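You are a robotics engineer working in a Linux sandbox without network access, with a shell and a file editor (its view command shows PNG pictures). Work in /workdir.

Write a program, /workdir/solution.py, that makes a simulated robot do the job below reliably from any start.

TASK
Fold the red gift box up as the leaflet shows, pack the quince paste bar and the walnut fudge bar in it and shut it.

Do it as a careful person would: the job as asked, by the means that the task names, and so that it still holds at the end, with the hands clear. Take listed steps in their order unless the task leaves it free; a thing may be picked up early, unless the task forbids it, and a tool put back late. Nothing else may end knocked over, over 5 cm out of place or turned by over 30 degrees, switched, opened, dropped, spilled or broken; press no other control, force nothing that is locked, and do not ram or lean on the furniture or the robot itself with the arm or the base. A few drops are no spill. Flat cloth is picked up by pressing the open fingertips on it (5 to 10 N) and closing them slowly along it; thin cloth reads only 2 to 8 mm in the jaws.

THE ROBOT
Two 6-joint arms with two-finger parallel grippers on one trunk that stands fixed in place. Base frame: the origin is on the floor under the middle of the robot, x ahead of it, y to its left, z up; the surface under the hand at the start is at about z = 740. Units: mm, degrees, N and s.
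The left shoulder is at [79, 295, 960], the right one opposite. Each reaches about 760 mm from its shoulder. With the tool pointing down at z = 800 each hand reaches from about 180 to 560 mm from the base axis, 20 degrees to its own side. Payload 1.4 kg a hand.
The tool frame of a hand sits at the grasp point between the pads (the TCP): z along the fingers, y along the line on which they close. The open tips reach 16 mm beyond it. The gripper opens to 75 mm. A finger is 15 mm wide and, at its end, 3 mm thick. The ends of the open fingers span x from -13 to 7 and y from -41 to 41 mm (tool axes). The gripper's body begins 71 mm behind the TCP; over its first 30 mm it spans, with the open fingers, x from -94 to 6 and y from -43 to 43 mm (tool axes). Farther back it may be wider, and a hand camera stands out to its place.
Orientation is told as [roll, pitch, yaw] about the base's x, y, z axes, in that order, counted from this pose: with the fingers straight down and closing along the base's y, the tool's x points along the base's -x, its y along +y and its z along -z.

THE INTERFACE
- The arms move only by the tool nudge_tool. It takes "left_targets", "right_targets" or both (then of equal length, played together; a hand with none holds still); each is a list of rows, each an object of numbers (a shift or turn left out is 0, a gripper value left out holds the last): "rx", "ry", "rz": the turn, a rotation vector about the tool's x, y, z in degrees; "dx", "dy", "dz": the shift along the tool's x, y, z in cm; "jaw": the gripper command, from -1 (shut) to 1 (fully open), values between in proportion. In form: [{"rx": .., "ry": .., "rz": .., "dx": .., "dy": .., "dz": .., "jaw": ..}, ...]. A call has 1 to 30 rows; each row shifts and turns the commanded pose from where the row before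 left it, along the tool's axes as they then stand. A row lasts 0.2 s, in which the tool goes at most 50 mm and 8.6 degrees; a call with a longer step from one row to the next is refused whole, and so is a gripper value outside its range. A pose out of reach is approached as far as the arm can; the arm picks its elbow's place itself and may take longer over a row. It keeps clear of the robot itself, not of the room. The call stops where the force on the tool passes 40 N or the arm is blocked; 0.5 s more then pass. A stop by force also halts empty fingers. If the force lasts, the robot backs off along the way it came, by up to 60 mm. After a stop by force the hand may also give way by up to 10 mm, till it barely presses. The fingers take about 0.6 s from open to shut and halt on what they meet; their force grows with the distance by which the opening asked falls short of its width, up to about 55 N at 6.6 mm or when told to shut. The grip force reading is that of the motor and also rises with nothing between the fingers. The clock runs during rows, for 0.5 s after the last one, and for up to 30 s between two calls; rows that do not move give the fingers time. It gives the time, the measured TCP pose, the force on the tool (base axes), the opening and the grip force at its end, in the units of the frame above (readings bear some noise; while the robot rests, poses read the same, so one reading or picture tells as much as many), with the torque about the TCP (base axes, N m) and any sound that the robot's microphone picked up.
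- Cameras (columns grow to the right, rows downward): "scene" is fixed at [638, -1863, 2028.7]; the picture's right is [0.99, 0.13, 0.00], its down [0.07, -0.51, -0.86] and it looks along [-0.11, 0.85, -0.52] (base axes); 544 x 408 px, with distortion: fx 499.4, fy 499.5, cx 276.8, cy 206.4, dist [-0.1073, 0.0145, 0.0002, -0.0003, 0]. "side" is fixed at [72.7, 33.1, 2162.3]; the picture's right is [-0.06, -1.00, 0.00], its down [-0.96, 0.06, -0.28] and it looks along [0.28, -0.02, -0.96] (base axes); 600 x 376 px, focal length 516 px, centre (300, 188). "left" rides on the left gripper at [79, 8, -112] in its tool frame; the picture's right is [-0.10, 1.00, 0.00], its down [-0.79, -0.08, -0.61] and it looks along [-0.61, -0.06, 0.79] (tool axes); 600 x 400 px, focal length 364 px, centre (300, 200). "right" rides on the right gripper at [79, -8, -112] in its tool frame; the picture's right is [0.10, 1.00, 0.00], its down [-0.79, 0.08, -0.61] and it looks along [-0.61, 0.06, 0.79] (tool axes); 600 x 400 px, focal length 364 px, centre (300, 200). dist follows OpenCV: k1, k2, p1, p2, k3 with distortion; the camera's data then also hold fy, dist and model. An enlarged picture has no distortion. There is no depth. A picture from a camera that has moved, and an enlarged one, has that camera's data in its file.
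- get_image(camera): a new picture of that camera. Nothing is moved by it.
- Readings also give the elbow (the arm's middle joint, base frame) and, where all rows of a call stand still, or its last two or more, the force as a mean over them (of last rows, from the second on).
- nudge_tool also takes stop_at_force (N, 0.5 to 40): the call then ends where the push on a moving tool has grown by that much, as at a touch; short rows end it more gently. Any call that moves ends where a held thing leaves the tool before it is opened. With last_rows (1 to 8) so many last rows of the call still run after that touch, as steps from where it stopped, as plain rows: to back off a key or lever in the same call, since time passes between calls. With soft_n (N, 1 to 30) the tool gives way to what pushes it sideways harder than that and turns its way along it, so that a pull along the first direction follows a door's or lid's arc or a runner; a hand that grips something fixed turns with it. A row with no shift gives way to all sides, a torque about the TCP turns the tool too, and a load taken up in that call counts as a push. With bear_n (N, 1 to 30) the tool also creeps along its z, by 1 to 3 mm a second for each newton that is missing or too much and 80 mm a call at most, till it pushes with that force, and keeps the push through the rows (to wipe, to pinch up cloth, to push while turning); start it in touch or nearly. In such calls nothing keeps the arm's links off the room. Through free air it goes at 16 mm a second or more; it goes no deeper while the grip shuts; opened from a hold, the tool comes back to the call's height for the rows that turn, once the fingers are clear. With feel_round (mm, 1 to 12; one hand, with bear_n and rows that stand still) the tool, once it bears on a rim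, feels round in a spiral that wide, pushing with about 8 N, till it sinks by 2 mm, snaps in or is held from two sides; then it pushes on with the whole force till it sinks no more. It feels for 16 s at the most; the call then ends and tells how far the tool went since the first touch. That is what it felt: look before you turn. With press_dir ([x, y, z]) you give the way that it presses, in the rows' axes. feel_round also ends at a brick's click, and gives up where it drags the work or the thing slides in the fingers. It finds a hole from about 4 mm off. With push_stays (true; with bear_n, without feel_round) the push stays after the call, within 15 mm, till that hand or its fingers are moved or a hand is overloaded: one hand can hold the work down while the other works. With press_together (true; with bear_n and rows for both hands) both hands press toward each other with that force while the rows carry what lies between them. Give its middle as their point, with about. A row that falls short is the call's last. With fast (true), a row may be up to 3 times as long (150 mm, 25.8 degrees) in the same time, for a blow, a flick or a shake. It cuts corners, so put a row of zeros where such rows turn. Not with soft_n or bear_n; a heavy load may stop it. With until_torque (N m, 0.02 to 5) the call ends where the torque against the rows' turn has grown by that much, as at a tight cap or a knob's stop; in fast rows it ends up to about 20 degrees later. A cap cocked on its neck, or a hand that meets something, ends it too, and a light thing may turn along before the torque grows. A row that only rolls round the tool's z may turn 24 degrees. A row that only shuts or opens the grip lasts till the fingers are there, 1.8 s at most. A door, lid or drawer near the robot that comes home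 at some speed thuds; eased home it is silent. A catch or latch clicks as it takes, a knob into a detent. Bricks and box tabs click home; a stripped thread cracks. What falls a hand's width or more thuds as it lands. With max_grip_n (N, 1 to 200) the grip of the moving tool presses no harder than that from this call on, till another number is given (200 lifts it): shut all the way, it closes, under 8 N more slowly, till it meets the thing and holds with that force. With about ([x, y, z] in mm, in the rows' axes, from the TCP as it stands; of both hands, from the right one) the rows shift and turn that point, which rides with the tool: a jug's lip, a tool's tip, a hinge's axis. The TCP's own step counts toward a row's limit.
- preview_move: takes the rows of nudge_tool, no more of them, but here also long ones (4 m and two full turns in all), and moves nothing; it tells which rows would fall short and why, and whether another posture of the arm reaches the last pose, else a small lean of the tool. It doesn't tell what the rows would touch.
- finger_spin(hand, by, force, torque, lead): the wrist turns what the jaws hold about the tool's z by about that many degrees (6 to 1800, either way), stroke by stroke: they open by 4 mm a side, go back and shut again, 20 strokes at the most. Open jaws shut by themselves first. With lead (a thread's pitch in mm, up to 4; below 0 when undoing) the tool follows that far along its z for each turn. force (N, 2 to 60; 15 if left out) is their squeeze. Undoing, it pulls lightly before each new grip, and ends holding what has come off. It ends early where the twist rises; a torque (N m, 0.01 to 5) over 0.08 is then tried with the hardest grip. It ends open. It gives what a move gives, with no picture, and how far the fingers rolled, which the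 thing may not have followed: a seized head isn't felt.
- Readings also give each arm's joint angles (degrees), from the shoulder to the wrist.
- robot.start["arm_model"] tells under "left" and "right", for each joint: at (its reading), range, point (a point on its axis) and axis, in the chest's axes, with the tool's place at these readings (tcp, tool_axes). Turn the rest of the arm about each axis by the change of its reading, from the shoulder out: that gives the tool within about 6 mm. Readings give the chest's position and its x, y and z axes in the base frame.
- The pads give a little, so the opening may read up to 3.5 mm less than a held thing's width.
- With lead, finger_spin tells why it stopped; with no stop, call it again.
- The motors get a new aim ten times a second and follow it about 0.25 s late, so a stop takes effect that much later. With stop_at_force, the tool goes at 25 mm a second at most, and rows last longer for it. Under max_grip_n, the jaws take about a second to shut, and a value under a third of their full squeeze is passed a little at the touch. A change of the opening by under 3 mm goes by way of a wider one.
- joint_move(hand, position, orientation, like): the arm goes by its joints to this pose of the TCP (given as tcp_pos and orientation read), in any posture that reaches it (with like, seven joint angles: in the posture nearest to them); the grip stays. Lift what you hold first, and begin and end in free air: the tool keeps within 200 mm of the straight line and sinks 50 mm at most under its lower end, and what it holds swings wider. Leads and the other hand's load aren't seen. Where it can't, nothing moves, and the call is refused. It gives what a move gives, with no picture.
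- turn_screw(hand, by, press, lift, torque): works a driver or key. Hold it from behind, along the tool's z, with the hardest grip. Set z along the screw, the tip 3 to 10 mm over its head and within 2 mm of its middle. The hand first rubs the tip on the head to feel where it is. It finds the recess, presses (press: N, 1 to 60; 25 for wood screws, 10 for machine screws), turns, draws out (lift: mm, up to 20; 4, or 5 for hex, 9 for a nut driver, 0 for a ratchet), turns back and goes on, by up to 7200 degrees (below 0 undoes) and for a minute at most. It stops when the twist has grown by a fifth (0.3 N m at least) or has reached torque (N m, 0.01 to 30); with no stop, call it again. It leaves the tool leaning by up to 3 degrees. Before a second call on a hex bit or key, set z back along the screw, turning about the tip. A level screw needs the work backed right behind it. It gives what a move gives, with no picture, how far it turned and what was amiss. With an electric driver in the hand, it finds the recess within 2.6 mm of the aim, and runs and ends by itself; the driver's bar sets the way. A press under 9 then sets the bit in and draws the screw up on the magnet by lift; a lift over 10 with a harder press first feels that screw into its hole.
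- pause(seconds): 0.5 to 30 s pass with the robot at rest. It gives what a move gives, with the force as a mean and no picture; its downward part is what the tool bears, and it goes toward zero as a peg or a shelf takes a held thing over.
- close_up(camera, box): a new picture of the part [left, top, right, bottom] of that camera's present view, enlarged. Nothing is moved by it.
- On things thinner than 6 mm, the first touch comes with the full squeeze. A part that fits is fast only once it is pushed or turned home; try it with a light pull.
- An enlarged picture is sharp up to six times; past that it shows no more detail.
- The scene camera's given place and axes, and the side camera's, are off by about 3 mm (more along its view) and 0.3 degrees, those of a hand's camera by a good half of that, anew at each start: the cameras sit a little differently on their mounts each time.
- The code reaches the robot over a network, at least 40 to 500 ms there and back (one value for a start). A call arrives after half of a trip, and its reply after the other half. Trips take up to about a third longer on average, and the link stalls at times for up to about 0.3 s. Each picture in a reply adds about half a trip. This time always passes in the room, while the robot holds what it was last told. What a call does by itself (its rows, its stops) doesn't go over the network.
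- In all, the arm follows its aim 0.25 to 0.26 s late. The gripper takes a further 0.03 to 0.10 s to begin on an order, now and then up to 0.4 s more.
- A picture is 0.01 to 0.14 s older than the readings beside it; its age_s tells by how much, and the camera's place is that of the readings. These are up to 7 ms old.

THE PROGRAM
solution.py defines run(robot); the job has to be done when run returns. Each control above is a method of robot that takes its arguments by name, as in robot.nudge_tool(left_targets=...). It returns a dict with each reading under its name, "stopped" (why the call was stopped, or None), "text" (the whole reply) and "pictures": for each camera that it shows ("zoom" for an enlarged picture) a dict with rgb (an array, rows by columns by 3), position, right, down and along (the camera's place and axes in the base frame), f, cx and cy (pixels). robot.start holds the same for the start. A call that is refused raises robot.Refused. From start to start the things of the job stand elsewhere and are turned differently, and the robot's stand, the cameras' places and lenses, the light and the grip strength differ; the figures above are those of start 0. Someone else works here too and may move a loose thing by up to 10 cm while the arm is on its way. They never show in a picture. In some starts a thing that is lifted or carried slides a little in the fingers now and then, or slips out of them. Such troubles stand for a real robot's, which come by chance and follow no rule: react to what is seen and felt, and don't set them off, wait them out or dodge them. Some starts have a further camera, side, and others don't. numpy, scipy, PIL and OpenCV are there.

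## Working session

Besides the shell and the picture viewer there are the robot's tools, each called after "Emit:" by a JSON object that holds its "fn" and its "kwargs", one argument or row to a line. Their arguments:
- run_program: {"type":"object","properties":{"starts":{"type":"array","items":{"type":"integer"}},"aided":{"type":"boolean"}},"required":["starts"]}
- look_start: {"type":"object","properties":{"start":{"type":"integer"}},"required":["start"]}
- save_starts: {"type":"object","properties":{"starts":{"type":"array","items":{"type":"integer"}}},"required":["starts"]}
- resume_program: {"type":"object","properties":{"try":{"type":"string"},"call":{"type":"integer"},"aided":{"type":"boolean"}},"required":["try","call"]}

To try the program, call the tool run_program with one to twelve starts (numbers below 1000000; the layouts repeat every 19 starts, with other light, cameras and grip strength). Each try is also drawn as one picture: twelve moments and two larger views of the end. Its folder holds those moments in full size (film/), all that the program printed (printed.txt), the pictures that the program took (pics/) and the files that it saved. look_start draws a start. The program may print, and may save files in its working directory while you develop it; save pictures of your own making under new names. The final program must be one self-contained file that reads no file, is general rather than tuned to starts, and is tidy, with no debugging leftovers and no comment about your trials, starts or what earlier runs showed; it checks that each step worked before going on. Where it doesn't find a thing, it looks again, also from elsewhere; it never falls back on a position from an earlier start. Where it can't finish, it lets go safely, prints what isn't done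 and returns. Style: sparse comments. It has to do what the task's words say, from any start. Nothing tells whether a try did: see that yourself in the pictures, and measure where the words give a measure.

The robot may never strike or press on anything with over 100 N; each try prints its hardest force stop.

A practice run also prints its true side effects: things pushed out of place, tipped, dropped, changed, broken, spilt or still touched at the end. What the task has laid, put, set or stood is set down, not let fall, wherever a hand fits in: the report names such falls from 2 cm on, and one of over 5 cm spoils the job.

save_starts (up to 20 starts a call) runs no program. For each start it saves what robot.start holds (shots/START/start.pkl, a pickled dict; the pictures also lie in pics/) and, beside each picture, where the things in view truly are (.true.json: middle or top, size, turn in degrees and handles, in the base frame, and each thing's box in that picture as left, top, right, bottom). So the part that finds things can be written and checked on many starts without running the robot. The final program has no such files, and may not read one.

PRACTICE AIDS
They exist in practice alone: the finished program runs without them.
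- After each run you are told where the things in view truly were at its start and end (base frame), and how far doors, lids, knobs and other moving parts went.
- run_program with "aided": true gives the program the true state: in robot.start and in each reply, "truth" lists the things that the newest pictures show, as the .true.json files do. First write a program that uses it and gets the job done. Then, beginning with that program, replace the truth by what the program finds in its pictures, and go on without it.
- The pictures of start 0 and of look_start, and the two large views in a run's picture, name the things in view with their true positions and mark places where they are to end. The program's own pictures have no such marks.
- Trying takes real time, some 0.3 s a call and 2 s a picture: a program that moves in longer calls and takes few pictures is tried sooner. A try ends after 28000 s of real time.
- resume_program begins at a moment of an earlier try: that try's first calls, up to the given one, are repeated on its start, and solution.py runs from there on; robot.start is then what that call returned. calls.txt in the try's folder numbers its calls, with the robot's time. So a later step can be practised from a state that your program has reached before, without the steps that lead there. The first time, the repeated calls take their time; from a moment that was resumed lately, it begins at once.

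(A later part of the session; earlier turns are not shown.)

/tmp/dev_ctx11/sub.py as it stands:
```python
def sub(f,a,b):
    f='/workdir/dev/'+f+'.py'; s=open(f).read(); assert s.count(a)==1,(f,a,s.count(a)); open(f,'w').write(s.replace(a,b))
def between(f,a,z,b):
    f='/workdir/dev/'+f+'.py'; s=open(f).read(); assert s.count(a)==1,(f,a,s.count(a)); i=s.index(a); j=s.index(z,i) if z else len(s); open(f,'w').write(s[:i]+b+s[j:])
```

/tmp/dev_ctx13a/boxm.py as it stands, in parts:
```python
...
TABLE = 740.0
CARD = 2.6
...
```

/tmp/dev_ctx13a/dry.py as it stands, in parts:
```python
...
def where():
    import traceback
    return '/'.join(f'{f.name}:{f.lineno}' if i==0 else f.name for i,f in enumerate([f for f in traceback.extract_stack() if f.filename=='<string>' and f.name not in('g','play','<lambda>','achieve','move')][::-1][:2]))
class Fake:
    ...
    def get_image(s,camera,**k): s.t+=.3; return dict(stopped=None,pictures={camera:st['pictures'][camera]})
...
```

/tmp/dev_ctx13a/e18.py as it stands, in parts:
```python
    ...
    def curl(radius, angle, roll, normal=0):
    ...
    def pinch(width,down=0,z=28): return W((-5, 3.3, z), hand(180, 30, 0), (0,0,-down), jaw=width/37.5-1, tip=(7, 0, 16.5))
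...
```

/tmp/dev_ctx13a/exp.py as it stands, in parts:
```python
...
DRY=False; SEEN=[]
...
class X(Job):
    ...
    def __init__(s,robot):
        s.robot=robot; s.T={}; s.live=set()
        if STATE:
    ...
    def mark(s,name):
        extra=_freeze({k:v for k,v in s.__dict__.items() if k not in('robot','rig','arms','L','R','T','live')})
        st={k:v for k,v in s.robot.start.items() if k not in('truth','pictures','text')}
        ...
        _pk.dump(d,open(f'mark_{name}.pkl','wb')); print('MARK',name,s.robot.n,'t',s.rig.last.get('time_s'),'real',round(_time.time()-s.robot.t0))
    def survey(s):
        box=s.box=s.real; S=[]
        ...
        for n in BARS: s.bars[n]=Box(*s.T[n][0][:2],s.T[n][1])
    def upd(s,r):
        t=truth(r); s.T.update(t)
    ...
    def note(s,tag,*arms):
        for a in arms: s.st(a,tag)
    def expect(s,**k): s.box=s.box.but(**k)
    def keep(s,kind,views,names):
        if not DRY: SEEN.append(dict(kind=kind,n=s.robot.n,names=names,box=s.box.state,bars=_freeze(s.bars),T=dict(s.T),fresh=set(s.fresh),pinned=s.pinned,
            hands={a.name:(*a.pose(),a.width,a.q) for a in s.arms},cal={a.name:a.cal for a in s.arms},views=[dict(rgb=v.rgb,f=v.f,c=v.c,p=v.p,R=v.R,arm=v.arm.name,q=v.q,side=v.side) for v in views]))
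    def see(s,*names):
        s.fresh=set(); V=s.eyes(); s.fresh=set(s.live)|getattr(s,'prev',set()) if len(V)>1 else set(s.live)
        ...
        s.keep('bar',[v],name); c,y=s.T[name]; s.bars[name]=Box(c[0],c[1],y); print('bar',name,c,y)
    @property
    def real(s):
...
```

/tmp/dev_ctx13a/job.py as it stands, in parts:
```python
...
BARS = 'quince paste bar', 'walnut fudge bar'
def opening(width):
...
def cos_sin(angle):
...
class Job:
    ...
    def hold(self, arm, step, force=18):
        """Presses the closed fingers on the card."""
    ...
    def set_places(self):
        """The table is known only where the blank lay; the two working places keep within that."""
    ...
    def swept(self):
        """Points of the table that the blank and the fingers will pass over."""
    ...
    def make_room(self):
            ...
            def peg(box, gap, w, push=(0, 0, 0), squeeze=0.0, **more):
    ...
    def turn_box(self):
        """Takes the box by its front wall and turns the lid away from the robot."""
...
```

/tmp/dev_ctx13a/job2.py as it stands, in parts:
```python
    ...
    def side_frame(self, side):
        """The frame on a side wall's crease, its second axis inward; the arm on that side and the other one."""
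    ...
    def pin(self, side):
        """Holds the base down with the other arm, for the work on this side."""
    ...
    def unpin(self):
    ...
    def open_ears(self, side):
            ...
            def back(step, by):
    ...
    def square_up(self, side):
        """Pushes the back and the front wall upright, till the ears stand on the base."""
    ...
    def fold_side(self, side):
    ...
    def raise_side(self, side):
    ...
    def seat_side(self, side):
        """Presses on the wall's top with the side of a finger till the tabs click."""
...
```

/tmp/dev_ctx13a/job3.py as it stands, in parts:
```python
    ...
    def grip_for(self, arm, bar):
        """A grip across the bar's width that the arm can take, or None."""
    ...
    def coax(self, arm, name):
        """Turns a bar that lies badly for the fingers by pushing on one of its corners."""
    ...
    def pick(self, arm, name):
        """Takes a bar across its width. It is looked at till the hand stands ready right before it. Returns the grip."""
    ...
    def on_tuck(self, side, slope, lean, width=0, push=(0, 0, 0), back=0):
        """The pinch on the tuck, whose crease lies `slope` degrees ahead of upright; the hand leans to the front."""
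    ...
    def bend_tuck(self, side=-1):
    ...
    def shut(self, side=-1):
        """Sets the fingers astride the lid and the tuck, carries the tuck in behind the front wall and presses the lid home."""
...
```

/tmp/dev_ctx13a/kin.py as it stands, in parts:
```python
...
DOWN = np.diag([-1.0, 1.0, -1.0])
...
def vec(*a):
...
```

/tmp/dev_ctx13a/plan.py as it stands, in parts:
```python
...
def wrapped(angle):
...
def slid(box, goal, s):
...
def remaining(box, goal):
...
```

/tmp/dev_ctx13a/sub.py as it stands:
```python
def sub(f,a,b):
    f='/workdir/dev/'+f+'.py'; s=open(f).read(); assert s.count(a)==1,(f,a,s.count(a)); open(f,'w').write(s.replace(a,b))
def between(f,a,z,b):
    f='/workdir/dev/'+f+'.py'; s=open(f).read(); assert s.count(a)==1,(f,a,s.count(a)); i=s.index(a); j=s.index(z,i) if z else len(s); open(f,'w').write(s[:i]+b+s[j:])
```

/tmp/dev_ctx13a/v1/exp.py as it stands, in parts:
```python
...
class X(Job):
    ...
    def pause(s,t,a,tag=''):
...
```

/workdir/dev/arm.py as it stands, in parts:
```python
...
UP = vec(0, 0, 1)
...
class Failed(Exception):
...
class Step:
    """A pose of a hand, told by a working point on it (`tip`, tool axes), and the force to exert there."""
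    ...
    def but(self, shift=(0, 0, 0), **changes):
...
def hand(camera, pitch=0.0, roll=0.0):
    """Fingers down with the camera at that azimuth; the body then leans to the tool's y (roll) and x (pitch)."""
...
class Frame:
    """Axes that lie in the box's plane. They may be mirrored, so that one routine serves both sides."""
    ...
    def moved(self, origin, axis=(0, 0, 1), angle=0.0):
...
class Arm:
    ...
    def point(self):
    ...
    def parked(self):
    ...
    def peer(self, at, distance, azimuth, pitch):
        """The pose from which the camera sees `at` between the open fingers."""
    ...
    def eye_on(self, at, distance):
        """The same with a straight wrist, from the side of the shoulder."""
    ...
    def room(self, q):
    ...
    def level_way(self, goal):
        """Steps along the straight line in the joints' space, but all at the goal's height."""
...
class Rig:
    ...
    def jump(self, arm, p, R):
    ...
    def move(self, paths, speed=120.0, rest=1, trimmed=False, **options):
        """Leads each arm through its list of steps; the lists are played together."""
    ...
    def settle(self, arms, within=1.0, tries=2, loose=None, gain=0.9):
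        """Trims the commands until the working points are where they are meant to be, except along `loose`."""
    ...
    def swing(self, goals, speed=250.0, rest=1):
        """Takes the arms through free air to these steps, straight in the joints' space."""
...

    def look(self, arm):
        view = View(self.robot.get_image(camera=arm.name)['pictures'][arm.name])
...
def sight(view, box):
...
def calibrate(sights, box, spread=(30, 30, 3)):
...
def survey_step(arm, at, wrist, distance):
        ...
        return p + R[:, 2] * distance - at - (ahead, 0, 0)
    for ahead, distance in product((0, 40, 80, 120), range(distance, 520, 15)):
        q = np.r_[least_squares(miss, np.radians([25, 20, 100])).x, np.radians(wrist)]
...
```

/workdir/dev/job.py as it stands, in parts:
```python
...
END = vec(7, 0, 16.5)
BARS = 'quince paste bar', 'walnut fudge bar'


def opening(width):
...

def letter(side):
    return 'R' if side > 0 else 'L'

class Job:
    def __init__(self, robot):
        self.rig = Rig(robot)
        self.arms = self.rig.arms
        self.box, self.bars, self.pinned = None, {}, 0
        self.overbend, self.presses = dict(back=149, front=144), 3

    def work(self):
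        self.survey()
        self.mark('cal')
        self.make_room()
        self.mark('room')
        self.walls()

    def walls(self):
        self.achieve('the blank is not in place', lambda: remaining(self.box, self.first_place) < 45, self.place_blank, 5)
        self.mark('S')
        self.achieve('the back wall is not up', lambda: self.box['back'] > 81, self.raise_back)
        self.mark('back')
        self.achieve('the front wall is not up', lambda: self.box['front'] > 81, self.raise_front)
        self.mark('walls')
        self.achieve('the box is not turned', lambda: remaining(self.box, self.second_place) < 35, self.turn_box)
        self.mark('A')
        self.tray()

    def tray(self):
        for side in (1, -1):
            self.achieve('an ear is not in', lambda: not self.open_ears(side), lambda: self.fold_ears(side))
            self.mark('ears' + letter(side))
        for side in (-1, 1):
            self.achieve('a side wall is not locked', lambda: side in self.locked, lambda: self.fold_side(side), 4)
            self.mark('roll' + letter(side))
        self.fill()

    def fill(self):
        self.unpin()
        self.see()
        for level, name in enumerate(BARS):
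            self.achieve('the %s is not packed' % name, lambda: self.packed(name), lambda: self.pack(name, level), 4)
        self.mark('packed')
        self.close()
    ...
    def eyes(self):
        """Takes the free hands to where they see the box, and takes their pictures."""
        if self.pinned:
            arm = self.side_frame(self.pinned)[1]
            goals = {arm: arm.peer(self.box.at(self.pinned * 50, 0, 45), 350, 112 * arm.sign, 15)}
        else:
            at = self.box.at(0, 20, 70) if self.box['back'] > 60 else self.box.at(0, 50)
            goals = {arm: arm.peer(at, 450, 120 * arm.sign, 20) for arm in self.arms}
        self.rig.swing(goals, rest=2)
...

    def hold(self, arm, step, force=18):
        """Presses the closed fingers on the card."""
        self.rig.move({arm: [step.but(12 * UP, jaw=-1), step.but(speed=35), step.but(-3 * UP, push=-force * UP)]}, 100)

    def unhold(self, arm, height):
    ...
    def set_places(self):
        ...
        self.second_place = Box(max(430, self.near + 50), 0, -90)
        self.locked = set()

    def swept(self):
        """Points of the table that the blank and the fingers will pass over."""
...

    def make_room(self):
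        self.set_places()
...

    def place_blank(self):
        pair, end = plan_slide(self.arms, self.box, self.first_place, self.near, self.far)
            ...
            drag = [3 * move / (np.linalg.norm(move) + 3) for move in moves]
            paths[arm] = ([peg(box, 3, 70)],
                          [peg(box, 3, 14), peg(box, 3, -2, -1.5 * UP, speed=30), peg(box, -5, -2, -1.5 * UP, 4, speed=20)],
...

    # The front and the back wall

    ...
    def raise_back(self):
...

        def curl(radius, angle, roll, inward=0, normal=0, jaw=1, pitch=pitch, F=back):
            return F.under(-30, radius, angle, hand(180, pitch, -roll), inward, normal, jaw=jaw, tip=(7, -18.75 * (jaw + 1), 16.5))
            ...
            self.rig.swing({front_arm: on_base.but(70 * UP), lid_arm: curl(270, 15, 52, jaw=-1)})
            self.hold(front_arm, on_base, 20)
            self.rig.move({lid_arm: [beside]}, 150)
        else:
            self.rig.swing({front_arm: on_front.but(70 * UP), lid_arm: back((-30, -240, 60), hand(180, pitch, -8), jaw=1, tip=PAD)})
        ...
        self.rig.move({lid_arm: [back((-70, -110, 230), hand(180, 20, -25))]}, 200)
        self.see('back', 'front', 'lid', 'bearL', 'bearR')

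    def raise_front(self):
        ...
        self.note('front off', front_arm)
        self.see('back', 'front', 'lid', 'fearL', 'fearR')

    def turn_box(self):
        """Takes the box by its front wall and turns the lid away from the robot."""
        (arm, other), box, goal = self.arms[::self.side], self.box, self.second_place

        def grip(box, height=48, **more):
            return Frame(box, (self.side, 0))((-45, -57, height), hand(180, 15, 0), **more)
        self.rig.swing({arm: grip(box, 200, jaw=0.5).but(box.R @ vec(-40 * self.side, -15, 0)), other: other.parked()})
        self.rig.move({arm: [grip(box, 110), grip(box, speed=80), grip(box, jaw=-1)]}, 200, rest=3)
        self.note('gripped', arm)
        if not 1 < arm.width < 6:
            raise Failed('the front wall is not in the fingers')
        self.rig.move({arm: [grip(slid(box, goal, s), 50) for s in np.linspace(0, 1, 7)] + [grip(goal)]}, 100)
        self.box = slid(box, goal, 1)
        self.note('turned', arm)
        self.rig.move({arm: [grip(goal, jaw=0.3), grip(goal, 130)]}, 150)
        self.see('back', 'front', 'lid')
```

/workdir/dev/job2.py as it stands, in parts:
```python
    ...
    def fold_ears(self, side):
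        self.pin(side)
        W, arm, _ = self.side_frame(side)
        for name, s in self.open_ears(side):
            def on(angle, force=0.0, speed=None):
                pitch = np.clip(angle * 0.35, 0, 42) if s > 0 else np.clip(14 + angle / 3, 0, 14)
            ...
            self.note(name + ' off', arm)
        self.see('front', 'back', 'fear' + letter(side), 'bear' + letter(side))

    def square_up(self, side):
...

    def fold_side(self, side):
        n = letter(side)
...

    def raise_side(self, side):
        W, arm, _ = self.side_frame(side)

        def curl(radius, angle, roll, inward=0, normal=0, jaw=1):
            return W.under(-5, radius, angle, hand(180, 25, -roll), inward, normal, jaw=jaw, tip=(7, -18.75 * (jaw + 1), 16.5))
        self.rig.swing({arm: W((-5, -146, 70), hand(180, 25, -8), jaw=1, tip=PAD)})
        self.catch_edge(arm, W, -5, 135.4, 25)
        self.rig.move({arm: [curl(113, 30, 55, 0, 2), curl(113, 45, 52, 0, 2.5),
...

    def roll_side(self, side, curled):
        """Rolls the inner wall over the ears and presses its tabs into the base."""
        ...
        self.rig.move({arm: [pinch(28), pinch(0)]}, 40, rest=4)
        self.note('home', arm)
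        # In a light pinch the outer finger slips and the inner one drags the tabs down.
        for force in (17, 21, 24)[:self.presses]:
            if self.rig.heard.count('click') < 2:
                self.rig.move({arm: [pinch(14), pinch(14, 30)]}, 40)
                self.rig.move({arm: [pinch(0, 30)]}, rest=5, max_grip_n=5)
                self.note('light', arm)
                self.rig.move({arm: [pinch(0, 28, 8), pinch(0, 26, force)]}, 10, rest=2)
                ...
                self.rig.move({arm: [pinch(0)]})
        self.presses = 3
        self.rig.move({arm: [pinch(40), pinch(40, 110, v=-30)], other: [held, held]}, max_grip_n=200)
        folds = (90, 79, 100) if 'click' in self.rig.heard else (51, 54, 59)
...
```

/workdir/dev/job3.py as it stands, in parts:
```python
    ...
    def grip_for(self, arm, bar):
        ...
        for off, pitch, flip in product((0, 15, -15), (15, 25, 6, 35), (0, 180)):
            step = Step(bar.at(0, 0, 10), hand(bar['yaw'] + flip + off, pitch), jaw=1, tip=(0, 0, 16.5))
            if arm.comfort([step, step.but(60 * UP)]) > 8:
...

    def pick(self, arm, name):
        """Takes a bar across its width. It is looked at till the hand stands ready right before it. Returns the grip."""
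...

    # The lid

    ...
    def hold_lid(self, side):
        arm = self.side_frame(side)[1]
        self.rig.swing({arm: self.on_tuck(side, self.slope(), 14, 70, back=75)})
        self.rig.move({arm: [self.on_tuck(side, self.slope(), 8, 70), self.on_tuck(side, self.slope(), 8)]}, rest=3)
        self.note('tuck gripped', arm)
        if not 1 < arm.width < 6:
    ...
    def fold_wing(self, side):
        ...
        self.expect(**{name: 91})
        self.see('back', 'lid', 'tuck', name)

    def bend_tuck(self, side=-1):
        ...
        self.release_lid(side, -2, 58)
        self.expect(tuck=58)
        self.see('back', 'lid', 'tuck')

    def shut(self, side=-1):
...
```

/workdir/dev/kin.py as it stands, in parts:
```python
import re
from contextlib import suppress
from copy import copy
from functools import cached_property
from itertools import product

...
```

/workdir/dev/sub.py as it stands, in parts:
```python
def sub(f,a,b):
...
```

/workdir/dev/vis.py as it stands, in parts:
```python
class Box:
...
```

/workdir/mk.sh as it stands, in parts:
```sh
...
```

```bash
cd /workdir && python3 - <<'E'
import sys; sys.path.insert(0,'/workdir/dev')
from sub import *
sub('arm','product((0, 40, 80, 120), range(distance, 520, 15)):','sorted(product(range(0, 161, 40), range(distance, 450, 15)), key=sum):')

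between('job','class Job:','    def hold(self','''class Job:
    def __init__(self, robot):
        self.rig = Rig(robot)
        self.arms = self.rig.arms
        self.box, self.bars, self.views, self.pinned = None, {}, [], 0
        self.overbend, self.clicks = dict(back=149, front=144), {1: 0, -1: 0}

    def stages(self):
        """What has to be done, how to tell that it is, the action, and the creases that this may change."""
        def folded(name, angle):
            return lambda: self.box[name] > angle

        def sides(stage, order):
            return [stage(side, 'right' if side > 0 else 'left', letter(side)) for side in order]

        def ears(side, word, n):
            return ('fold the %s ears in' % word, lambda: not self.open_ears(side), partial(self.fold_ears, side),
                    ['front', 'back', 'fear' + n, 'bear' + n])

        def outer(side, word, n):
            return 'raise the %s outer wall' % word, folded('outer' + n, 25), partial(self.raise_side, side), ['front', 'back', 'outer' + n]

        def inner(side, word, n):
            return ('lock the %s inner wall' % word, lambda: self.box['outer' + n] > 80 and self.clicks[side] >= 2,
                    partial(self.lock_side, side), ['front', 'back', 'outer' + n, 'inner' + n])

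        def wing(side, word, n):
            return 'bend the %s wing' % word, folded('wing' + n, 84), partial(self.fold_wing, side), LID + ['wing' + n]
        return [
            *(('clear the %s away' % name, partial(self.is_clear, name), partial(self.clear_away, name), []) for name in BARS),
            ('lay the blank ready', lambda: remaining(self.box, self.first_place) < 45, self.place_blank, []),
            ('raise the back wall', folded('back', 81), self.raise_back, ['back', 'front', 'lid', 'bearL', 'bearR']),
            ('raise the front wall', folded('front', 81), self.raise_front, ['back', 'front', 'lid', 'fearL', 'fearR']),
            ('turn the box', lambda: remaining(self.box, self.second_place) < 35, self.turn_box, ['back', 'front', 'lid']),
            *sides(ears, (1, -1)), *sides(outer, [-1]), *sides(inner, [-1]), *sides(outer, [1]), *sides(inner, [1]),
            *(('pack the ' + name, partial(self.is_packed, level), partial(self.pack, name, level), LID) for level, name in enumerate(BARS)),
            *sides(wing, (-1, 1)),
            ('bend the tuck', folded('tuck', 45), self.bend_tuck, LID),
            ('shut the lid', lambda: self.slope() > 82, self.shut, LID)]

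    def work(self):
        stages = self.stages()
        try:
            self.prepare()
            while stages:
                self.achieve(*stages[0])
                del stages[0]
            print('The box is folded, packed and shut.')
        except Failed as why:
            self.retreat()
            print('Stopped: %s. Not done: %s.' % (why, '; '.join(stage[0] for stage in stages)))

    def achieve(self, task, done, act, creases):
        """Repeats an action and looks at its result until that result is right."""
        for _ in range(6):
            if done():
                return
            try:
                act()
            except Failed as why:
                print('Starting over:', why)
                self.retreat()
            self.see(creases)
        if not done():
            raise Failed('could not ' + task)

    def retreat(self):
        """Lets go and draws both hands back and up."""
        self.pinned = 0
        for arm in self.arms:
            here = arm.step().but(push=(0, 0, 0), jaw=min(1, opening(arm.width + 16)) if arm.width > 1.5 else -1)
            out = here.but(-70 * here.R[:, 2] * (here.at[2] < TABLE + 240))
            for step in here, out, out.but(max(0, TABLE + 240 - out.at[2]) * UP):
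                with suppress(Failed):
                    self.rig.move({arm: [step]}, 100, max_grip_n=200)

    # Looking

    def prepare(self):
        for arm in self.arms:
            self.rig.jump(arm, vec(330, 300 * arm.sign, 930), DOWN)
        self.find_blank([View(picture) for picture in self.rig.robot.start['pictures'].values()])
        self.survey()
        self.find_bars()
        self.set_places()

    def sweep(self):
        """Yields the hands' pictures from one place after another along the table."""
        for y, x in product((330, 170), (410, 330, 480, 280, 370)):
            with suppress(Failed):
                self.rig.swing({arm: Step(vec(x, y * arm.sign, 1005), hand(180, (x - 330) / 9), jaw=1) for arm in self.arms}, rest=2)
                yield [self.rig.look(arm) for arm in self.arms]

    def find_blank(self, views):
        for views in chain([views], (views + [self.rig.overview()] for views in self.sweep())):
            self.box, score = search_blank(views)
            if score > 0.38:
                return
        raise Failed('the blank is not to be seen')

    def survey(self):
        """Calibrates both arms on pictures of the flat blank, which also gives its place."""
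        for _ in range(3):
            sights = []
            for arm in self.arms:
                for *wrist, distance in SURVEY:
                    with suppress(Failed):
                        self.rig.swing({arm: survey_step(arm, self.box.at(0, 20), wrist, distance)}, rest=3)
                        view = self.rig.look(arm)
                        if pose := sight(view, self.box):
                            sights.append((view, pose))
                self.rig.swing({arm: arm.parked()})
            if all(sum(view.arm is arm for view, _ in sights) >= 4 for arm in self.arms):
                self.box, misses = calibrate(sights, self.box)
                if misses.max() < 5:
                    return
            self.find_blank(next(self.sweep(), []) + [self.rig.overview()])
        raise Failed('the blank cannot be measured')

    def find_bars(self):
        found = []
        for views in self.sweep():
            for bar in (bar for view in views for bar in search_bars(view, view.p, 400)):
                if all(np.linalg.norm(bar.t - other.t) > 110 for other in found):
                    found.append(bar)
            if len(found) >= 2:
                self.bars = dict(zip(BARS, sorted(found[:2], key=lambda bar: -bar['shade'])))
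                return
        raise Failed('the bars are not to be seen')

    def see_bar(self, arm, name):
        """Looks for a bar where it was; if it is gone, searches the table. Returns how far it has moved."""
        before, others = self.bars[name], [bar for other, bar in self.bars.items() if other != name]
        for views, span in chain([([self.rig.look(arm)], 110)], ((views, 600) for views in self.search_views(arm, before))):
            for bar in (bar for view in views for bar in search_bars(view, before.t, span)):
                boxed = self.box['front'] > 60 and (np.abs(self.box.local(bar.t)[:2]) < (100, 65)).all()
                if not boxed and all(np.linalg.norm(bar.t - other.t) > 45 for other in others):
                    self.bars[name] = bar.but(yaw=before['yaw'] + wrapped(2 * (bar['yaw'] - before['yaw'])) / 2)
                    return remaining(self.bars[name], before) + 100 * (span > 110)
        raise Failed('the %s is not to be seen' % name)

    def search_views(self, arm, bar):
        with suppress(Failed):
            self.rig.move({arm: [arm.step().but(60 * UP)]})
            self.rig.swing({arm: arm.eye_on(bar.t, 360)}, rest=2)
            yield [self.rig.look(arm)]
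        yield from self.sweep()

    def eyes(self, azimuth):
        """Takes the free hands to where they see the box, and takes their pictures."""
        if self.pinned:
            arm = self.side_frame(self.pinned)[1]
            goals = {arm: arm.peer(self.box.at(self.pinned * 50, 0, 45), 350, 112 * arm.sign, 15)}
        else:
            at = self.box.at(0, 20, 70) if self.box['back'] > 60 else self.box.at(0, 50)
            goals = {arm: arm.peer(np.clip(at, (400, -90, 0), (500, 90, 900)), 450, azimuth * arm.sign, 20) for arm in self.arms}
        self.rig.swing(goals, rest=2)
        return [self.rig.look(arm) for arm in goals]

    def see(self, creases):
        """Finds the box's place and folds anew; the named creases may have any angle."""
        for azimuth in 120, 120, 132, 110, 120:
            try:
                self.views = self.eyes(azimuth)
            except Failed:
                self.retreat()
                continue
            fit = follow_box(self.views, self.box, creases)
            if fit.share < 0.55 and not self.pinned:
                fit = follow_box(self.views, hunt_box(self.views, self.box), list(dict.fromkeys(creases + ['front'] + LID)))
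            self.seen(fit, creases)
            if fit.share >= 0.55 and remaining(fit.box, self.box) < (14 if self.pinned else 60):
                # One picture alone gives the place less well than it was known.
                self.box = slid(fit.box, self.box, 0.5 if self.pinned else 0)
                return
            if fit.share > 0.4 and not self.pinned:
                self.box = fit.box
            self.unpin()
        raise Failed('the box cannot be made out')

    def glance(self, *arms):
        """Makes sure, just before a touch, that the box still lies where it was seen."""
        fit = Fit([self.rig.look(arm) for arm in arms], self.box)
        box, score = climb(lambda box: fit.score(box, False), self.box, 24, 2, 0.5)
        self.glanced(fit, box, score)
        if remaining(box, self.box) > 22 and score - fit.score(self.box, False) > 8000:
            raise Failed('the box has moved')

    def expect(self, **folds):
        self.box = self.box.but(**folds)

    # Holding the card down

''')
sub('job','''    def hold(self, arm, step, force=18):
        """Presses the closed fingers on the card."""
        self.rig.move({arm: [step.but(12 * UP, jaw=-1), step.but(speed=35), step.but(-3 * UP, push=-force * UP)]}, 100)
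''','''    def hold(self, arm, step, force, glance=True):
        """Presses the closed fingers on the card."""
        self.rig.move({arm: [step.but(12 * UP, jaw=-1)]}, 100)
        if glance:
            self.glance(arm)
        self.rig.move({arm: [step.but(speed=35), step.but(-3 * UP, push=-force * UP)]}, 100)
''')
sub('job',"BARS = 'quince paste bar', 'walnut fudge bar'\n","BARS = 'quince paste bar', 'walnut fudge bar'\nLID = ['back', 'lid', 'tuck']\n")
sub('job','''        self.locked = set()
''','''        self.swept = self.sweep_area()
''')
sub('job','    def swept(self):','    def sweep_area(self):')
between('job','    def make_room(self):','    def place_blank','''    def room(self, bar):
        local = (self.swept - bar.t[:2]) @ bar.R[:2, :2]
        return np.linalg.norm(np.maximum(np.abs(local) - (45, 26), 0), axis=1).min()

    def is_clear(self, name):
        return self.room(self.bars[name]) > 22

    def clear_away(self, name):
        """Sets a bar down farther out on its own side."""
        arm, grip = self.pick(name)
        spots = [Box(x, arm.sign * y, arm.sign * np.degrees(np.arctan2(y - 300, x - 60)))
                 for x in range(int(max(self.near + 50, 330)), 520, 30) for y in range(380, 481, 20)]
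        spots = [spot for spot in spots if all(np.linalg.norm(spot.t - self.bars[n].t) > 130 for n in BARS if n != name)]
        spot = max(spots, key=lambda spot: min(self.room(spot), 50) - 0.05 * np.linalg.norm(spot.t - self.bars[name].t))
        put = grip.but(at=spot.at(0, 0, GRIP_HEIGHT), R=hand(spot['yaw'] + 180, pitch_of(grip)))
        with self.carrying(arm, name, grip):
            self.carry(arm, name, [grip.but(32 * UP, speed=80)])
            self.carry(arm, name, arm.level_way(put.but(32 * UP)))
            self.set_down(arm, put)
        self.bars[name] = spot
        self.see_bar(arm, name)
        self.rig.swing({arm: arm.parked()})

''')
between('job','''            paths[arm] = ([peg(box, 3, 70)],''','''    # The front and the back wall''','''            paths[arm] = ([peg(box, 3, 70), peg(box, 3, 16)],
                          [peg(box, 3, -2, -1.5 * UP, speed=30), peg(box, -5, -2, -1.5 * UP, 4, speed=20)],
                          [peg(b, -5, -2, push - UP, 3) for b, push in zip(way, drag[:1] + drag)] + [peg(end, -5, -2, -UP, 3)],
                          [peg(end, 0, 0, speed=20), peg(end, 3, 10, speed=30), peg(end, 10, 80)])
        self.rig.swing({arm: paths[arm][0][0] for arm in self.arms})
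        for stage, speed in enumerate((120, 120, 60, 150)):
            if stage == 1:
                self.glance(*self.arms)
            self.rig.move({arm: paths[arm][stage] for arm in self.arms}, speed)
            self.note('slide', *self.arms)
        self.box = end

''')
sub('job','''            self.hold(front_arm, on_base, 20)
            self.note('hold', front_arm)
            self.rig.move({lid_arm: [curl(210, 35''','''            self.hold(front_arm, on_base, 20, glance=False)
            self.note('hold', front_arm)
            self.rig.move({lid_arm: [curl(210, 35''')
sub('job',"        self.see('back', 'front', 'lid', 'bearL', 'bearR')\n","")
sub('job',"        self.see('back', 'front', 'lid', 'fearL', 'fearR')\n","")
between('job','    def turn_box(self):',None,'''    def turn_box(self):
        """Takes the box by its front wall and sets it before the robot, the lid on the far side."""
        box, goal = self.box, self.second_place
        side = 1 if wrapped(box['yaw'] - goal['yaw']) > 0 else -1
        arm, other = self.arms[::side]

        def grip(box, height=48, **more):
            return Frame(box, (side, 0))((-45, -57, height), hand(180, 15, 0), **more)
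        self.rig.swing({arm: grip(box, 200, jaw=0.5).but(box.R @ vec(-40 * side, -15, 0)), other: other.parked()})
        self.rig.move({arm: [grip(box, 110), grip(box, speed=80), grip(box, jaw=-1)]}, 200, rest=3)
        self.note('gripped', arm)
        if not 1 < arm.width < 6:
            raise Failed('the front wall is not in the fingers')
        self.rig.move({arm: [grip(slid(box, goal, s), 50) for s in np.linspace(0, 1, 7)] + [grip(goal)]}, 100)
        self.box = slid(box, goal, 1)
        self.note('turned', arm)
        self.rig.move({arm: [grip(goal, jaw=0.3), grip(goal, 130)]}, 150)

    def bring_back(self):
        """Sets the box before the robot again if it has strayed."""
        if remaining(self.box, self.second_place) > 50:
            self.unpin()
            self.turn_box()
            self.see(['back', 'front', 'lid'])
''')
sub('arm','''    def look(self, arm):''','''    def overview(self):
        return View(self.robot.get_image(camera='scene')['pictures']['scene'])

    def look(self, arm):''')
sub('kin','from contextlib import suppress','from contextlib import contextmanager, suppress')
sub('kin','import cached_property','import cached_property, partial')
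sub('kin','import product','import chain, product')

# ---- job2
sub('job2','''        self.unpin()
        W, arm, other = self.side_frame(side)
''','''        if self.pinned:
            self.unpin()
            self.see(['front', 'back'])
        self.bring_back()
        W, arm, other = self.side_frame(side)
''')
sub('job2',"        self.see('front', 'back', 'fear' + letter(side), 'bear' + letter(side))\n","")
between('job2','    def fold_side(self, side):','        def curl(radius, angle, roll, inward=0','''    def raise_side(self, side):
        self.pin(side)
        if not self.clicks[-side]:
            self.square_up(side)
        W, arm, _ = self.side_frame(side)

''')
sub('job2','''    def roll_side(self, side, curled):''','''    def lock_side(self, side):
        """Each of the two tabs clicks as it goes home; a wall that isn't locked springs back."""
        self.pin(side)
        n, self.rig.heard = letter(side), ''
        curled = self.box['top' + n] + self.box['inner' + n] > 65
        if curled and self.box['outer' + n] >= 75:
            self.seat_side(side)
            self.clicks[side] += 1 + self.rig.heard.count('click')
        elif curled or self.box['outer' + n] >= 25:
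            if not self.clicks[-side] and min(self.box['front'], self.box['back']) < 79:
                self.square_up(side)
            self.roll_side(side, curled)
            self.clicks[side] = self.rig.heard.count('click')
        else:
            self.raise_side(side)

    def roll_side(self, side, curled):''')
sub('job2','''        self.note('home', arm)
''','''        self.note('home', arm)
        # If the tabs stub on the base, closing on the way up lifts them over it.
        for _ in range(3):
            if arm.width > 12:
                self.rig.move({arm: [pinch(28), pinch(28, 20), pinch(0, 34)]}, 40, rest=4)
                self.note('home again', arm)
''')
sub('job2','(17, 21, 24)[:self.presses]','(17, 21, 24)')
sub('job2','        self.presses = 3\n','')

# ---- job3
sub('job',"BARS = 'quince","GRIP_HEIGHT = 7\nBARS = 'quince")
sub('job','def letter(side):','''def pitch_of(step):
    return np.degrees(np.arccos(-step.R[2, 2]))


def letter(side):''')
sub('job3','bar.at(0, 0, 10), hand(bar','bar.at(0, 0, GRIP_HEIGHT), hand(bar')
between('job3','    def pick(self','    # The lid','''    def pick(self, name):
        """Takes a bar across its width, once it has kept its place under the hand. Returns the arm and its grip."""
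        for _ in range(8):
            bar = self.bars[name]
            arm, other = self.arms[::1 if bar['y'] > 0 else -1]
            if abs(bar['y']) < 150:
                self.rig.swing({other: other.parked()})
            grip = self.grip_for(arm, bar)
            self.rig.swing({arm: grip.but(grip.R @ vec(10, 0, -80)) if grip else arm.eye_on(bar.t, 300)}, rest=2)
            if self.see_bar(arm, name) > 70:
                continue
            bar, grip = self.bars[name], self.grip_for(arm, self.bars[name])
            if not grip:
                self.coax(arm, name)
                continue
            self.rig.move({arm: [grip.but(43 * UP), grip.but(25 * UP)]})
            self.rig.settle([arm], 2, 1)
            self.note('over bar', arm)
            if self.see_bar(arm, name) < 20:
                grip = grip.but(self.bars[name].t - bar.t)
                self.rig.move({arm: [grip.but(20 * UP), grip.but(5 * UP), grip.but(speed=25)]}, 50, trimmed=True)
                self.rig.move({arm: [grip.but(jaw=-1)]}, rest=8, trimmed=True, max_grip_n=25)
                self.note('gripped', arm)
                if not self.holds(arm):
                    raise Failed('the %s is not in the fingers' % name)
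                return arm, grip.but(jaw=-1)
            self.rig.move({arm: [arm.step().but(50 * UP)]})
        raise Failed('the %s cannot be taken' % name)

    @staticmethod
    def holds(arm):
        return 45 < arm.width < 58

    def carry(self, arm, name, steps, speed=120, **options):
        self.rig.move({arm: steps}, speed, **options)
        if not self.holds(arm):
            self.bars[name] = self.bars[name].but(x=arm.point()[0], y=arm.point()[1])
            raise Failed('the %s has slipped from the fingers' % name)

    @contextmanager
    def carrying(self, arm, name, grip):
        """If something goes wrong on the way, the bar is put back where it came from."""
        try:
            yield
        except Failed:
            if self.holds(arm):
                here = arm.step()
                self.carry(arm, name, [here.but((TABLE + 115 - here.at[2]) * UP)])
                self.carry(arm, name, arm.level_way(grip.but(108 * UP)))
                self.set_down(arm, grip)
            raise

    def set_down(self, arm, put):
        self.rig.move({arm: [put.but(12 * UP), put.but(speed=30)]}, rest=2)
        self.note('down', arm)
        self.rig.move({arm: [put.but(jaw=1), put.but(15 * UP, speed=40), put.but(put.R @ vec(10, 0, -80))]}, rest=2, max_grip_n=200)

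    def is_packed(self, level):
        if self.pinned:
            self.unpin()
            self.see(LID)
        return count_bars(self.views, self.box) > level

    def pack(self, name, level):
        """The hand leans to the front, so that its wrist passes the open lid."""
        self.bring_back()
        arm, grip = self.pick(name)
        with self.carrying(arm, name, grip):
            W, _, other = self.side_frame(-arm.sign)
            lean, depth = np.clip(13 + 0.6 * self.slope(), 8, 16), CARD + GRIP_HEIGHT + 3 + 19 * level

            def over(height, out=0):
                v = (65 - min(height, 65)) * np.tan(np.radians(lean)) + 1 - out / 10
                return W((v, 88.3 - out, height), hand(270, pitch_of(grip), lean), tip=grip.tip)
            low = 48 if -W.local(grip.at)[1] > 130 else 115
            self.carry(arm, name, [grip.but(30 * UP, speed=80), grip.but((low - GRIP_HEIGHT) * UP)])
            self.carry(arm, name, arm.level_way(over(65, 240).but((low - 65) * UP)), 150)
            self.carry(arm, name, [over(112, 190), over(112), over(90)])
            self.rig.settle([arm], 2, 1)
            self.note('over box', arm)
            if abs(grip.at[1]) >= 150:
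                self.glance(other)
            self.carry(arm, name, [over(65), over(depth + 12), over(depth).but(speed=30)], 70, rest=2, trimmed=True)
            self.note('down', arm)
            if np.linalg.norm(arm.point() - over(depth).at) > 16:
                raise Failed('the %s does not go in' % name)
        self.rig.move({arm: [over(depth).but(jaw=opening(61))]}, rest=2, trimmed=True, max_grip_n=200)
        self.bars[name] = self.box
        self.rig.move({arm: [over(depth + 15).but(speed=40), over(65), over(112), over(150, 150).but(W.R @ vec(-25, 0, 0))]}, trimmed=True)
        self.note('packed', arm)

''')
sub('job3','''        arm = self.side_frame(side)[1]
        self.rig.swing({arm: self.on_tuck(side, self.slope(), 14, 70, back=75)})
        self.rig.move({arm: [self.on_tuck(side, self.slope(), 8, 70), self.on_tuck(side, self.slope(), 8)]}, rest=3)
''','''        self.bring_back()
        arm, slope = self.side_frame(side)[1], self.slope()
        lean = max(8, slope + self.box['tuck'])
        self.rig.swing({arm: self.on_tuck(side, slope, lean + 6, 70, back=75)})
        self.rig.move({arm: [self.on_tuck(side, slope, lean, 70), self.on_tuck(side, slope, lean)]}, rest=3)
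''')
sub('job3',"        self.see('back', 'lid', 'tuck', name)\n","")
sub('job3',"""        self.expect(tuck=58)
        self.see('back', 'lid', 'tuck')
""","        self.expect(tuck=58)\n")
between('job3','''        W, arm, _ = self.side_frame(side)

        def section(slope):''',None,'''        if self.slope() < 62:
            if self.box['tuck'] < 40:
                return self.bend_tuck()
            self.bring_back()
        W, arm, other = self.side_frame(side)
        first, bent = self.slope(), self.box['tuck']

        def section(slope):
            """The tuck's crease, the way from there down the lid, and the lid's outward normal."""
            c, s = cos_sin(slope)
            return vec(np.interp(slope, (0, 25), (61, 54)) - 105.1 * s, 80, 66 + 105.1 * c), vec(s, 0, -c), vec(c, 0, s)

        def rear(at, lean, width, push):
            return W(at, hand(270, 40, lean), push, opening(width), (7, -width / 2, 16.5))

        def astride(slope, tuck, radius, down=0.0, force=0.0):
            lean = np.interp(slope, (-6, 4, 14, 28, 45, 58, 67), (8, 1, 2, 14, 28, 39, 44))
            crease, _, normal = section(slope)
            _, along, out = section(slope + tuck)
            across = section(lean)[2]
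            front = crease - radius * along + CARD / 2 * out
            width = ((crease - front) @ normal + CARD / 2) / (normal @ across) + np.clip((130 - slope - tuck) * 0.7, 0, 24)
            return rear(front + width * across, lean, width, -down * UP - force * normal)

        def on_lid(slope, lean, force, width=75):
            crease, along, normal = section(slope)
            return rear(crease + 30 * along + CARD / 2 * normal, lean, width, -force * normal)

        def check_tuck(slope, least):
            view = self.rig.look(other)
            fit = follow_box([view], self.box.but(back=88, lid=slope + 2, tuck=least + 15), ['lid', 'tuck'])
            self.keep('tuck', [view], ['lid', 'tuck']); self.seen(fit, ['lid', 'tuck'])
            if fit.share > 0.5 and fit.box['tuck'] < least:
                raise Failed('the tuck has slipped')
        if first < 62:
            start = astride(first, bent - 3, 46)
            gather = [astride(min(first + ahead, max(first, 45)), max(bent, tuck), radius, down) for ahead, tuck, radius, down in (
                (0, 0, 46, 0), (3, 70, 45, 0.5), (8, 82, 44, 1), (11, 98, 42, 2), (16, 114, 39, 4), (21, 122, 38, 4))]
            self.rig.swing({arm: start.but(W.R @ vec(-20, -40, 50))})
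            self.rig.move({arm: [start.but(25 * UP, speed=120)] + gather[:4]}, 60)
            self.note('astride', arm)
            self.rig.move({arm: gather[4:]}, 60)
            self.note('gathered', arm)
            check_tuck(min(first + 21, max(first, 45)), 100)
            self.rig.move({arm: [astride(slope, 122, 38, down, force) for slope, down, force in (
                (28, 2, 1.5), (45, 1.5, 2.5), (58, 1.5, 3), (67, 1.5, 3)) if slope > min(first + 21, max(first, 45))]}, 80)
            self.note('in', arm)
            self.rig.move({arm: [on_lid(68, 24, 3, 44), on_lid(70, 10, 3, 58), on_lid(78, 8, 4)]}, 80)
            self.note('open', arm)
            check_tuck(78, 88)
        else:
            self.rig.swing({arm: on_lid(first, 8, 0).but(60 * UP)})
            self.rig.move({arm: [on_lid(first, 8, 2)]}, 50)
        home = on_lid(90, 8, 10)
        self.rig.move({arm: [home.but(push=home.push + W.R @ vec(-2, 0, 0))]}, 40)
        self.note('close', arm)
        self.rig.pause(12)
        self.note('held', arm)
        self.rig.move({arm: [home.but(push=-3 * UP), home.but(15 * UP, push=(0, 0, 0), speed=12), home.but(70 * UP, push=(0, 0, 0))]})
        self.note('off', arm)
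        self.expect(back=89, lid=88, tuck=90)
''')

# ---- exp
between('exp','    def survey(s):','    def upd(s,r):','''    def stages(s):
        L=Job.stages(s)
        return [t for t in L if t[0] not in s.past]
    def prepare(s):
        if STATE: return
        if not DRY:
            Job.prepare(s); print('cal',s.box.state,s.T.get('box'),[a.cal.round(1).tolist() for a in s.rig.arms]); print({n:(b.t,round(b['yaw']),round(b['shade'],2),s.T.get(n)) for n,b in s.bars.items()}); return
        s.box=s.real
        for n in BARS: s.bars[n]=Box(*s.T[n][0][:2],s.T[n][1]) if n in s.T else None
        for a in s.arms: s.rig.jump(a,vec(330,a.sign*300,930),DOWN)
        for a in s.arms:
            for *w,d in SURVEY:
                try: s.rig.swing({a:survey_step(a,s.box.at(0,20),w,d)})
                except Failed as e: print('== survey',a.name,w,e)
            s.rig.swing({a:a.parked()})
        n=len(list(s.sweep()))
        if n<10: print('== sweep',n)
        s.set_places()
    def achieve(s,task,done,act,creases):
        s.mark(task.replace('the ','').replace(' ','_')); Job.achieve(s,task,done,act,creases); s.past=s.past+[task]
    past=[]; inside=0
    def seen(s,fit,names):
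        b=fit.box; T=s.T; d=''
        if 'box' in T: d='d %.0f %.0f %.1f'%(b['x']-T['box'][0][0],b['y']-T['box'][0][1],wrapped(b['yaw']-T['box'][1]))
        print('see',s.robot.n,'sh %.2f/%d'%(fit.share,fit.close),'at %.0f %.0f %.0f'%(b['x'],b['y'],b['yaw']),d,' '.join(f"{n}={b[n]:.0f}"+(f"({b[n]-T[n]:+.0f})" if n in s.fresh else '') for n in names))
    def eyes(s,az):
        s.fresh=set(); V=Job.eyes(s,az); s.keep('box',V,s.names); return V
    def glanced(s,fit,box,score):
        s.keep('glance',fit.views,()); print('glance',s.robot.n,'%.0f'%remaining(box,s.box),'gain %.0f of %.0f'%(score-fit.score(s.box,False),score))
    def glance(s,*arms):
        if not DRY: Job.glance(s,*arms)
    def is_packed(s,level):
        if DRY: s.unpin(); return s.bars[BARS[level]] is not None and s.bars[BARS[level]]['front']>60
        return Job.is_packed(s,level)
''')
between('exp','    def see(s,*names):','    @property','''    def see(s,names):
        s.names=names
        if DRY: s.eyes(120)
        else: Job.see(s,names)
    def see_bar(s,arm,name):
        if DRY: return 0
        look=s.rig.look
        def spy(a): v=look(a); s.keep('bar',[v],name); return v
        s.rig.look=spy
        try: d=Job.see_bar(s,arm,name)
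        finally: del s.rig.look
        b=s.bars[name]; print('bar',s.robot.n,name[:6],'moved %.0f at %.0f %.0f %.0f'%(d,b['x'],b['y'],b['yaw']),s.T.get(name)); return d
''')
sub('exp',"    def expect(s,**k): s.box=s.box.but(**k)\n","")
sub('exp',"('robot','rig','arms','L','R','T','live')","('robot','rig','arms','L','R','T','live','views')")
sub('exp',"box=s.box.state,","box=s.box.state if s.box else None,")
sub('exp',"s.robot=robot; s.T={}; s.live=set()","s.robot=robot; s.T={}; s.live=set(); s.fresh=set()")
E
cat dev/e30.py; sed -n '/def st(s/,$p' dev/exp.py; cat dryall.sh
```

```text
def go(robot):
    X(robot).work()
    def st(s,a,tag=''):
        b=s.real if 'box' in s.T else s.box; tip=b.local(a.point()); g=a.step(); w=np.degrees(logm(g.R@a.pose()[1].T))@b.R
        snd=[l for l in s.rig.last.get('text','').split('\n') if 'heard' in l]
        i=lambda v:'(%d %d %d)'%tuple(np.round(v))
        print(tag,a.name[0],s.robot.n,'tip',i(tip),'err',i(b.local(g.at)-tip),'F',i(a.force@b.R),'w%.1f'%a.width,'|',s.state(),*snd)
    def state(s):
        if 'box' not in s.T: return ''
        return ' '.join(f'{k}={v:.{int(abs(v)<3)}f}' for k,v in s.T.items() if k in PANELS and abs(v)>0.45 and k in s.live)+' box %d,%d,%d %d %d'%(*s.T['box'][0],*s.T['box'][1:])
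export OMP_NUM_THREADS=1 OPENBLAS_NUM_THREADS=1
echo ${@:-$(seq 0 18)} | tr ' ' '\n' | xargs -P2 -I{} sh -c 'echo "s{} $(python3 dev/dry.py {} 2>&1 | uniq | tail -4 | cut -c1-170)"'
```

```bash
cd /workdir && python3 - <<'E'
import sys; sys.path.insert(0,'/workdir/dev')
from sub import *
between('job3','    def is_packed(self, level):','    def pack(','''    def is_packed(self, level):
        return count_bars(self.views, self.box) > level

''')
sub('job','''            *(('pack the ' + name''','''            ('let go of the base', lambda: not self.pinned, self.unpin, LID),
            *(('pack the ' + name''')
sub('exp','if DRY: s.unpin(); return','if DRY: return')
sub('exp','''        if STATE: return
''','''        if STATE:
            if not s.pinned and s.box['outerR']>80: s.see(LID)
            return
''')
E
HIT=1 TAIL=70 sh mk.sh e30 0
```

```text
== lean left 2 [ 280.  330. 1005.]
== lean right 2 [ 280. -330. 1005.]
== lean left 2 [ 280.  170. 1005.]
== lean right 2 [ 280. -170. 1005.]
call 80 order:712/raise_back touch l/front/fing@2
call 96 order:712/push_wall touch r/lid/body@4 r/tuck/body@4 r/lid/fing@9 r/tuck/wrist@9 r/tuck/fing@12
call 97 order:712/unhold touch l/base/fing@2 l/front/fing@2
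call 119 order:712/turn_box touch r/front/fing@9
call 120 order:712/turn_box touch r/wingR/cam@9 r/lid/body@14 r/tuck/body@14 r/back/fing@16 r/wingR/fing@16 r/lid/fing@17 r/wingR/body@18
call 137 order:712/unhold touch l/front/fing@2 l/fearL/body@2
call 174 order:712/roll_side touch l/fearL/fing@3
call 178 order:712/unhold touch r/front/fing@2
call 204 order:712/roll_side touch r/fearR/fing@3
call 208 order:712/unhold touch l/front/fing@2 l/outerL/fing@2 l/topL/fing@2 l/innerL/fing@2
call 221 order:712/pack touch l/front/fing@3
call 240 order:712/hold_lid touch r/tuck/fing@6
call 245 order:712/fold_wing touch l/lid/fing@5 l/tuck/fing@5 l/wingL/fing@5
call 247 order:712/fold_wing touch l/wingL/fing@10
call 249 order:712/release_lid touch r/tuck/fing@2
call 255 order:712/hold_lid touch l/tuck/fing@6
call 260 order:712/fold_wing touch r/lid/fing@5 r/tuck/fing@5 r/wingR/fing@5
call 262 order:712/fold_wing touch r/wingR/fing@10
call 264 order:712/release_lid touch l/tuck/fing@2
call 270 order:712/hold_lid touch l/tuck/fing@6
sim time 649.800000000004
```

```bash
cd /workdir && sed -i "s/not in('g','play',/not in('g','order','carry','play',/" dev/dry.py && sed -i "s/for y, x in product((330, 170), (410, 330, 480, 280, 370))/for y, x in product((330, 170), (410, 330, 480, 295, 370))/" dev/job.py && sed -n 1,30p dev/geo.py && HIT=1 TAIL=70 sh mk.sh e30 0 | grep -E "pack|pick|shut" ; time sh dryall.sh
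```

```text
"""dev only: hand point cloud, clearances, drawings"""
from scipy.spatial import cKDTree
def hand_cloud(jaw):
    h=(jaw+1)*18.75; P=[]; L=[]
    for z in np.r_[np.arange(16.5,-20,-2.5),np.arange(-20,-72,-5)]:
        x0=np.interp(z,[-71,-52,-42,-25,15],[-94,-90,-60,-40,-7]); t=np.interp(z,[-50,-38,-10,16.5],[30,25,10,3])
        for s in (1,-1):
            for x in np.linspace(x0,7,2+int((7-x0)/4)):
                for y in (h,h+t): P.append((x,s*y,z)); L.append('tip' if z>0 else 'fing')
            for y in np.linspace(h,h+t,2+int(t/4)):
                for x in (x0,7): P.append((x,s*y,z)); L.append('tip' if z>0 else 'fing')
    for x in np.linspace(-94,6,16):
        for y in np.linspace(-43,43,14):
            for z in np.linspace(-101,-71,5):
                if x in(-94,6) or abs(y)==43 or z in(-101,-71): P.append((x,y,z)); L.append('body')
    for z in np.arange(-101,-200,-7):
        for a in np.arange(0,6.28,.25): P.append((-44.5+31*np.cos(a),31*np.sin(a),z)); L.append('wrist')
    for c,r,l in (((79,0,-112),24,'cam'),((40,0,-118),9,'cam'),((20,0,-121),9,'cam'),((55,0,-116),9,'cam')):
        for p in SPH: P.append(np.array(c)+r*p); L.append(l)
    return np.array(P),np.array(L)
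_i=np.arange(120)+.5; _z=1-2*_i/120; SPH=np.c_[np.sqrt(1-_z**2)*np.cos(_i*2.39996),np.sqrt(1-_z**2)*np.sin(_i*2.39996),_z]
_HC={}
def cloud(step,jaw=None,arm=None):
    jaw=round(step.jaw if jaw is None else jaw,1)
    if jaw not in _HC: _HC[jaw]=hand_cloud(jaw)
    P,L=_HC[jaw]; P=P@step.R.T+step.p
    if arm is not None:
        q,m=arm.solve(step.p,step.R)
        if m>1 or arm.room(q)<3: print('   REACH',round(m),np.degrees(q).round())
        B=arm.balls(q)[-7:]; P=np.vstack([P]+[b[:3]+b[3]*SPH for b in B]); L=np.r_[L,['arm']*(7*120)]
call 221 pack:1649/work touch l/front/fing@3
s0 == lean right 2 [ 295. -330. 1005.]
== lean left 2 [ 295.  170. 1005.]
== lean right 2 [ 295. -170. 1005.]
sim time 649.800000000004
s1 == lean right 2 [ 295. -330. 1005.]
== lean left 2 [ 295.  170. 1005.]
== lean right 2 [ 295. -170. 1005.]
sim time 680.9000000000096
s2 == lean right 2 [ 295. -330. 1005.]
== lean left 2 [ 295.  170. 1005.]
== lean right 2 [ 295. -170. 1005.]
sim time 641.7000000000027
s3 == lean right 2 [ 295. -330. 1005.]
== lean left 2 [ 295.  170. 1005.]
== lean right 2 [ 295. -170. 1005.]
sim time 647.5000000000036
s4 == lean right 2 [ 295. -330. 1005.]
== lean left 2 [ 295.  170. 1005.]
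== lean right 2 [ 295. -170. 1005.]
sim time 643.5000000000031
s5 == lean right 2 [ 295. -330. 1005.]
== lean left 2 [ 295.  170. 1005.]
== lean right 2 [ 295. -170. 1005.]
sim time 645.5000000000033
s7 == lean left 2 [ 295.  170. 1005.]
== lean right 2 [ 295. -170. 1005.]
== lean right 2 [339. 101. 940.]
sim time 643.900000000003
s6 == lean right 2 [ 295. -330. 1005.]
== lean left 2 [ 295.  170. 1005.]
== lean right 2 [ 295. -170. 1005.]
sim time 656.4000000000053
s8 == lean right 2 [ 295. -330. 1005.]
== lean left 2 [ 295.  170. 1005.]
== lean right 2 [ 295. -170. 1005.]
sim time 627.2000000000003
s9 == lean right 2 [ 295. -330. 1005.]
== lean left 2 [ 295.  170. 1005.]
== lean right 2 [ 295. -170. 1005.]
sim time 649.5000000000041
s10 == lean right 2 [ 295. -330. 1005.]
== lean left 2 [ 295.  170. 1005.]
== lean right 2 [ 295. -170. 1005.]
sim time 645.3000000000034
s11 == lean right 2 [ 295. -330. 1005.]
== lean left 2 [ 295.  170. 1005.]
== lean right 2 [ 295. -170. 1005.]
sim time 671.900000000008
s12 == lean right 2 [ 295. -330. 1005.]
== lean left 2 [ 295.  170. 1005.]
== lean right 2 [ 295. -170. 1005.]
sim time 685.7000000000106
s13 == lean right 2 [ 295. -330. 1005.]
== lean left 2 [ 295.  170. 1005.]
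== lean right 2 [ 295. -170. 1005.]
sim time 649.800000000004
s14 == lean right 2 [ 295. -330. 1005.]
== lean left 2 [ 295.  170. 1005.]
== lean right 2 [ 295. -170. 1005.]
sim time 676.600000000009
s15 == lean right 2 [ 295. -330. 1005.]
== lean left 2 [ 295.  170. 1005.]
== lean right 2 [ 295. -170. 1005.]
sim time 645.5000000000033
s16 == lean right 2 [ 295. -330. 1005.]
== lean left 2 [ 295.  170. 1005.]
== lean right 2 [ 295. -170. 1005.]
sim time 672.3000000000081
s17 == lean right 2 [ 295. -330. 1005.]
== lean left 2 [ 295.  170. 1005.]
== lean right 2 [ 295. -170. 1005.]
sim time 667.3000000000073
s18 == lean left 2 [ 295.  170. 1005.]
== lean right 2 [ 295. -170. 1005.]
== lean left -2 [318. -11. 841.]
sim time 648.7000000000039
real	7m47.034s
user	14m32.295s
sys	0m13.547s
```

```bash
cd /workdir && python3 - <<'E'
import sys; sys.path.insert(0,'/workdir/dev')
from sub import *
sub('job3','CARD + GRIP_HEIGHT + 3 + 19 * level','CARD + GRIP_HEIGHT + 6 + 19 * level')
sub('job3','opening(61)','opening(58)')
E
TAIL=3 sh mk.sh e30 0
```

```text
== lean left 2 [ 295.  170. 1005.]
== lean right 2 [ 295. -170. 1005.]
sim time 649.800000000004
```

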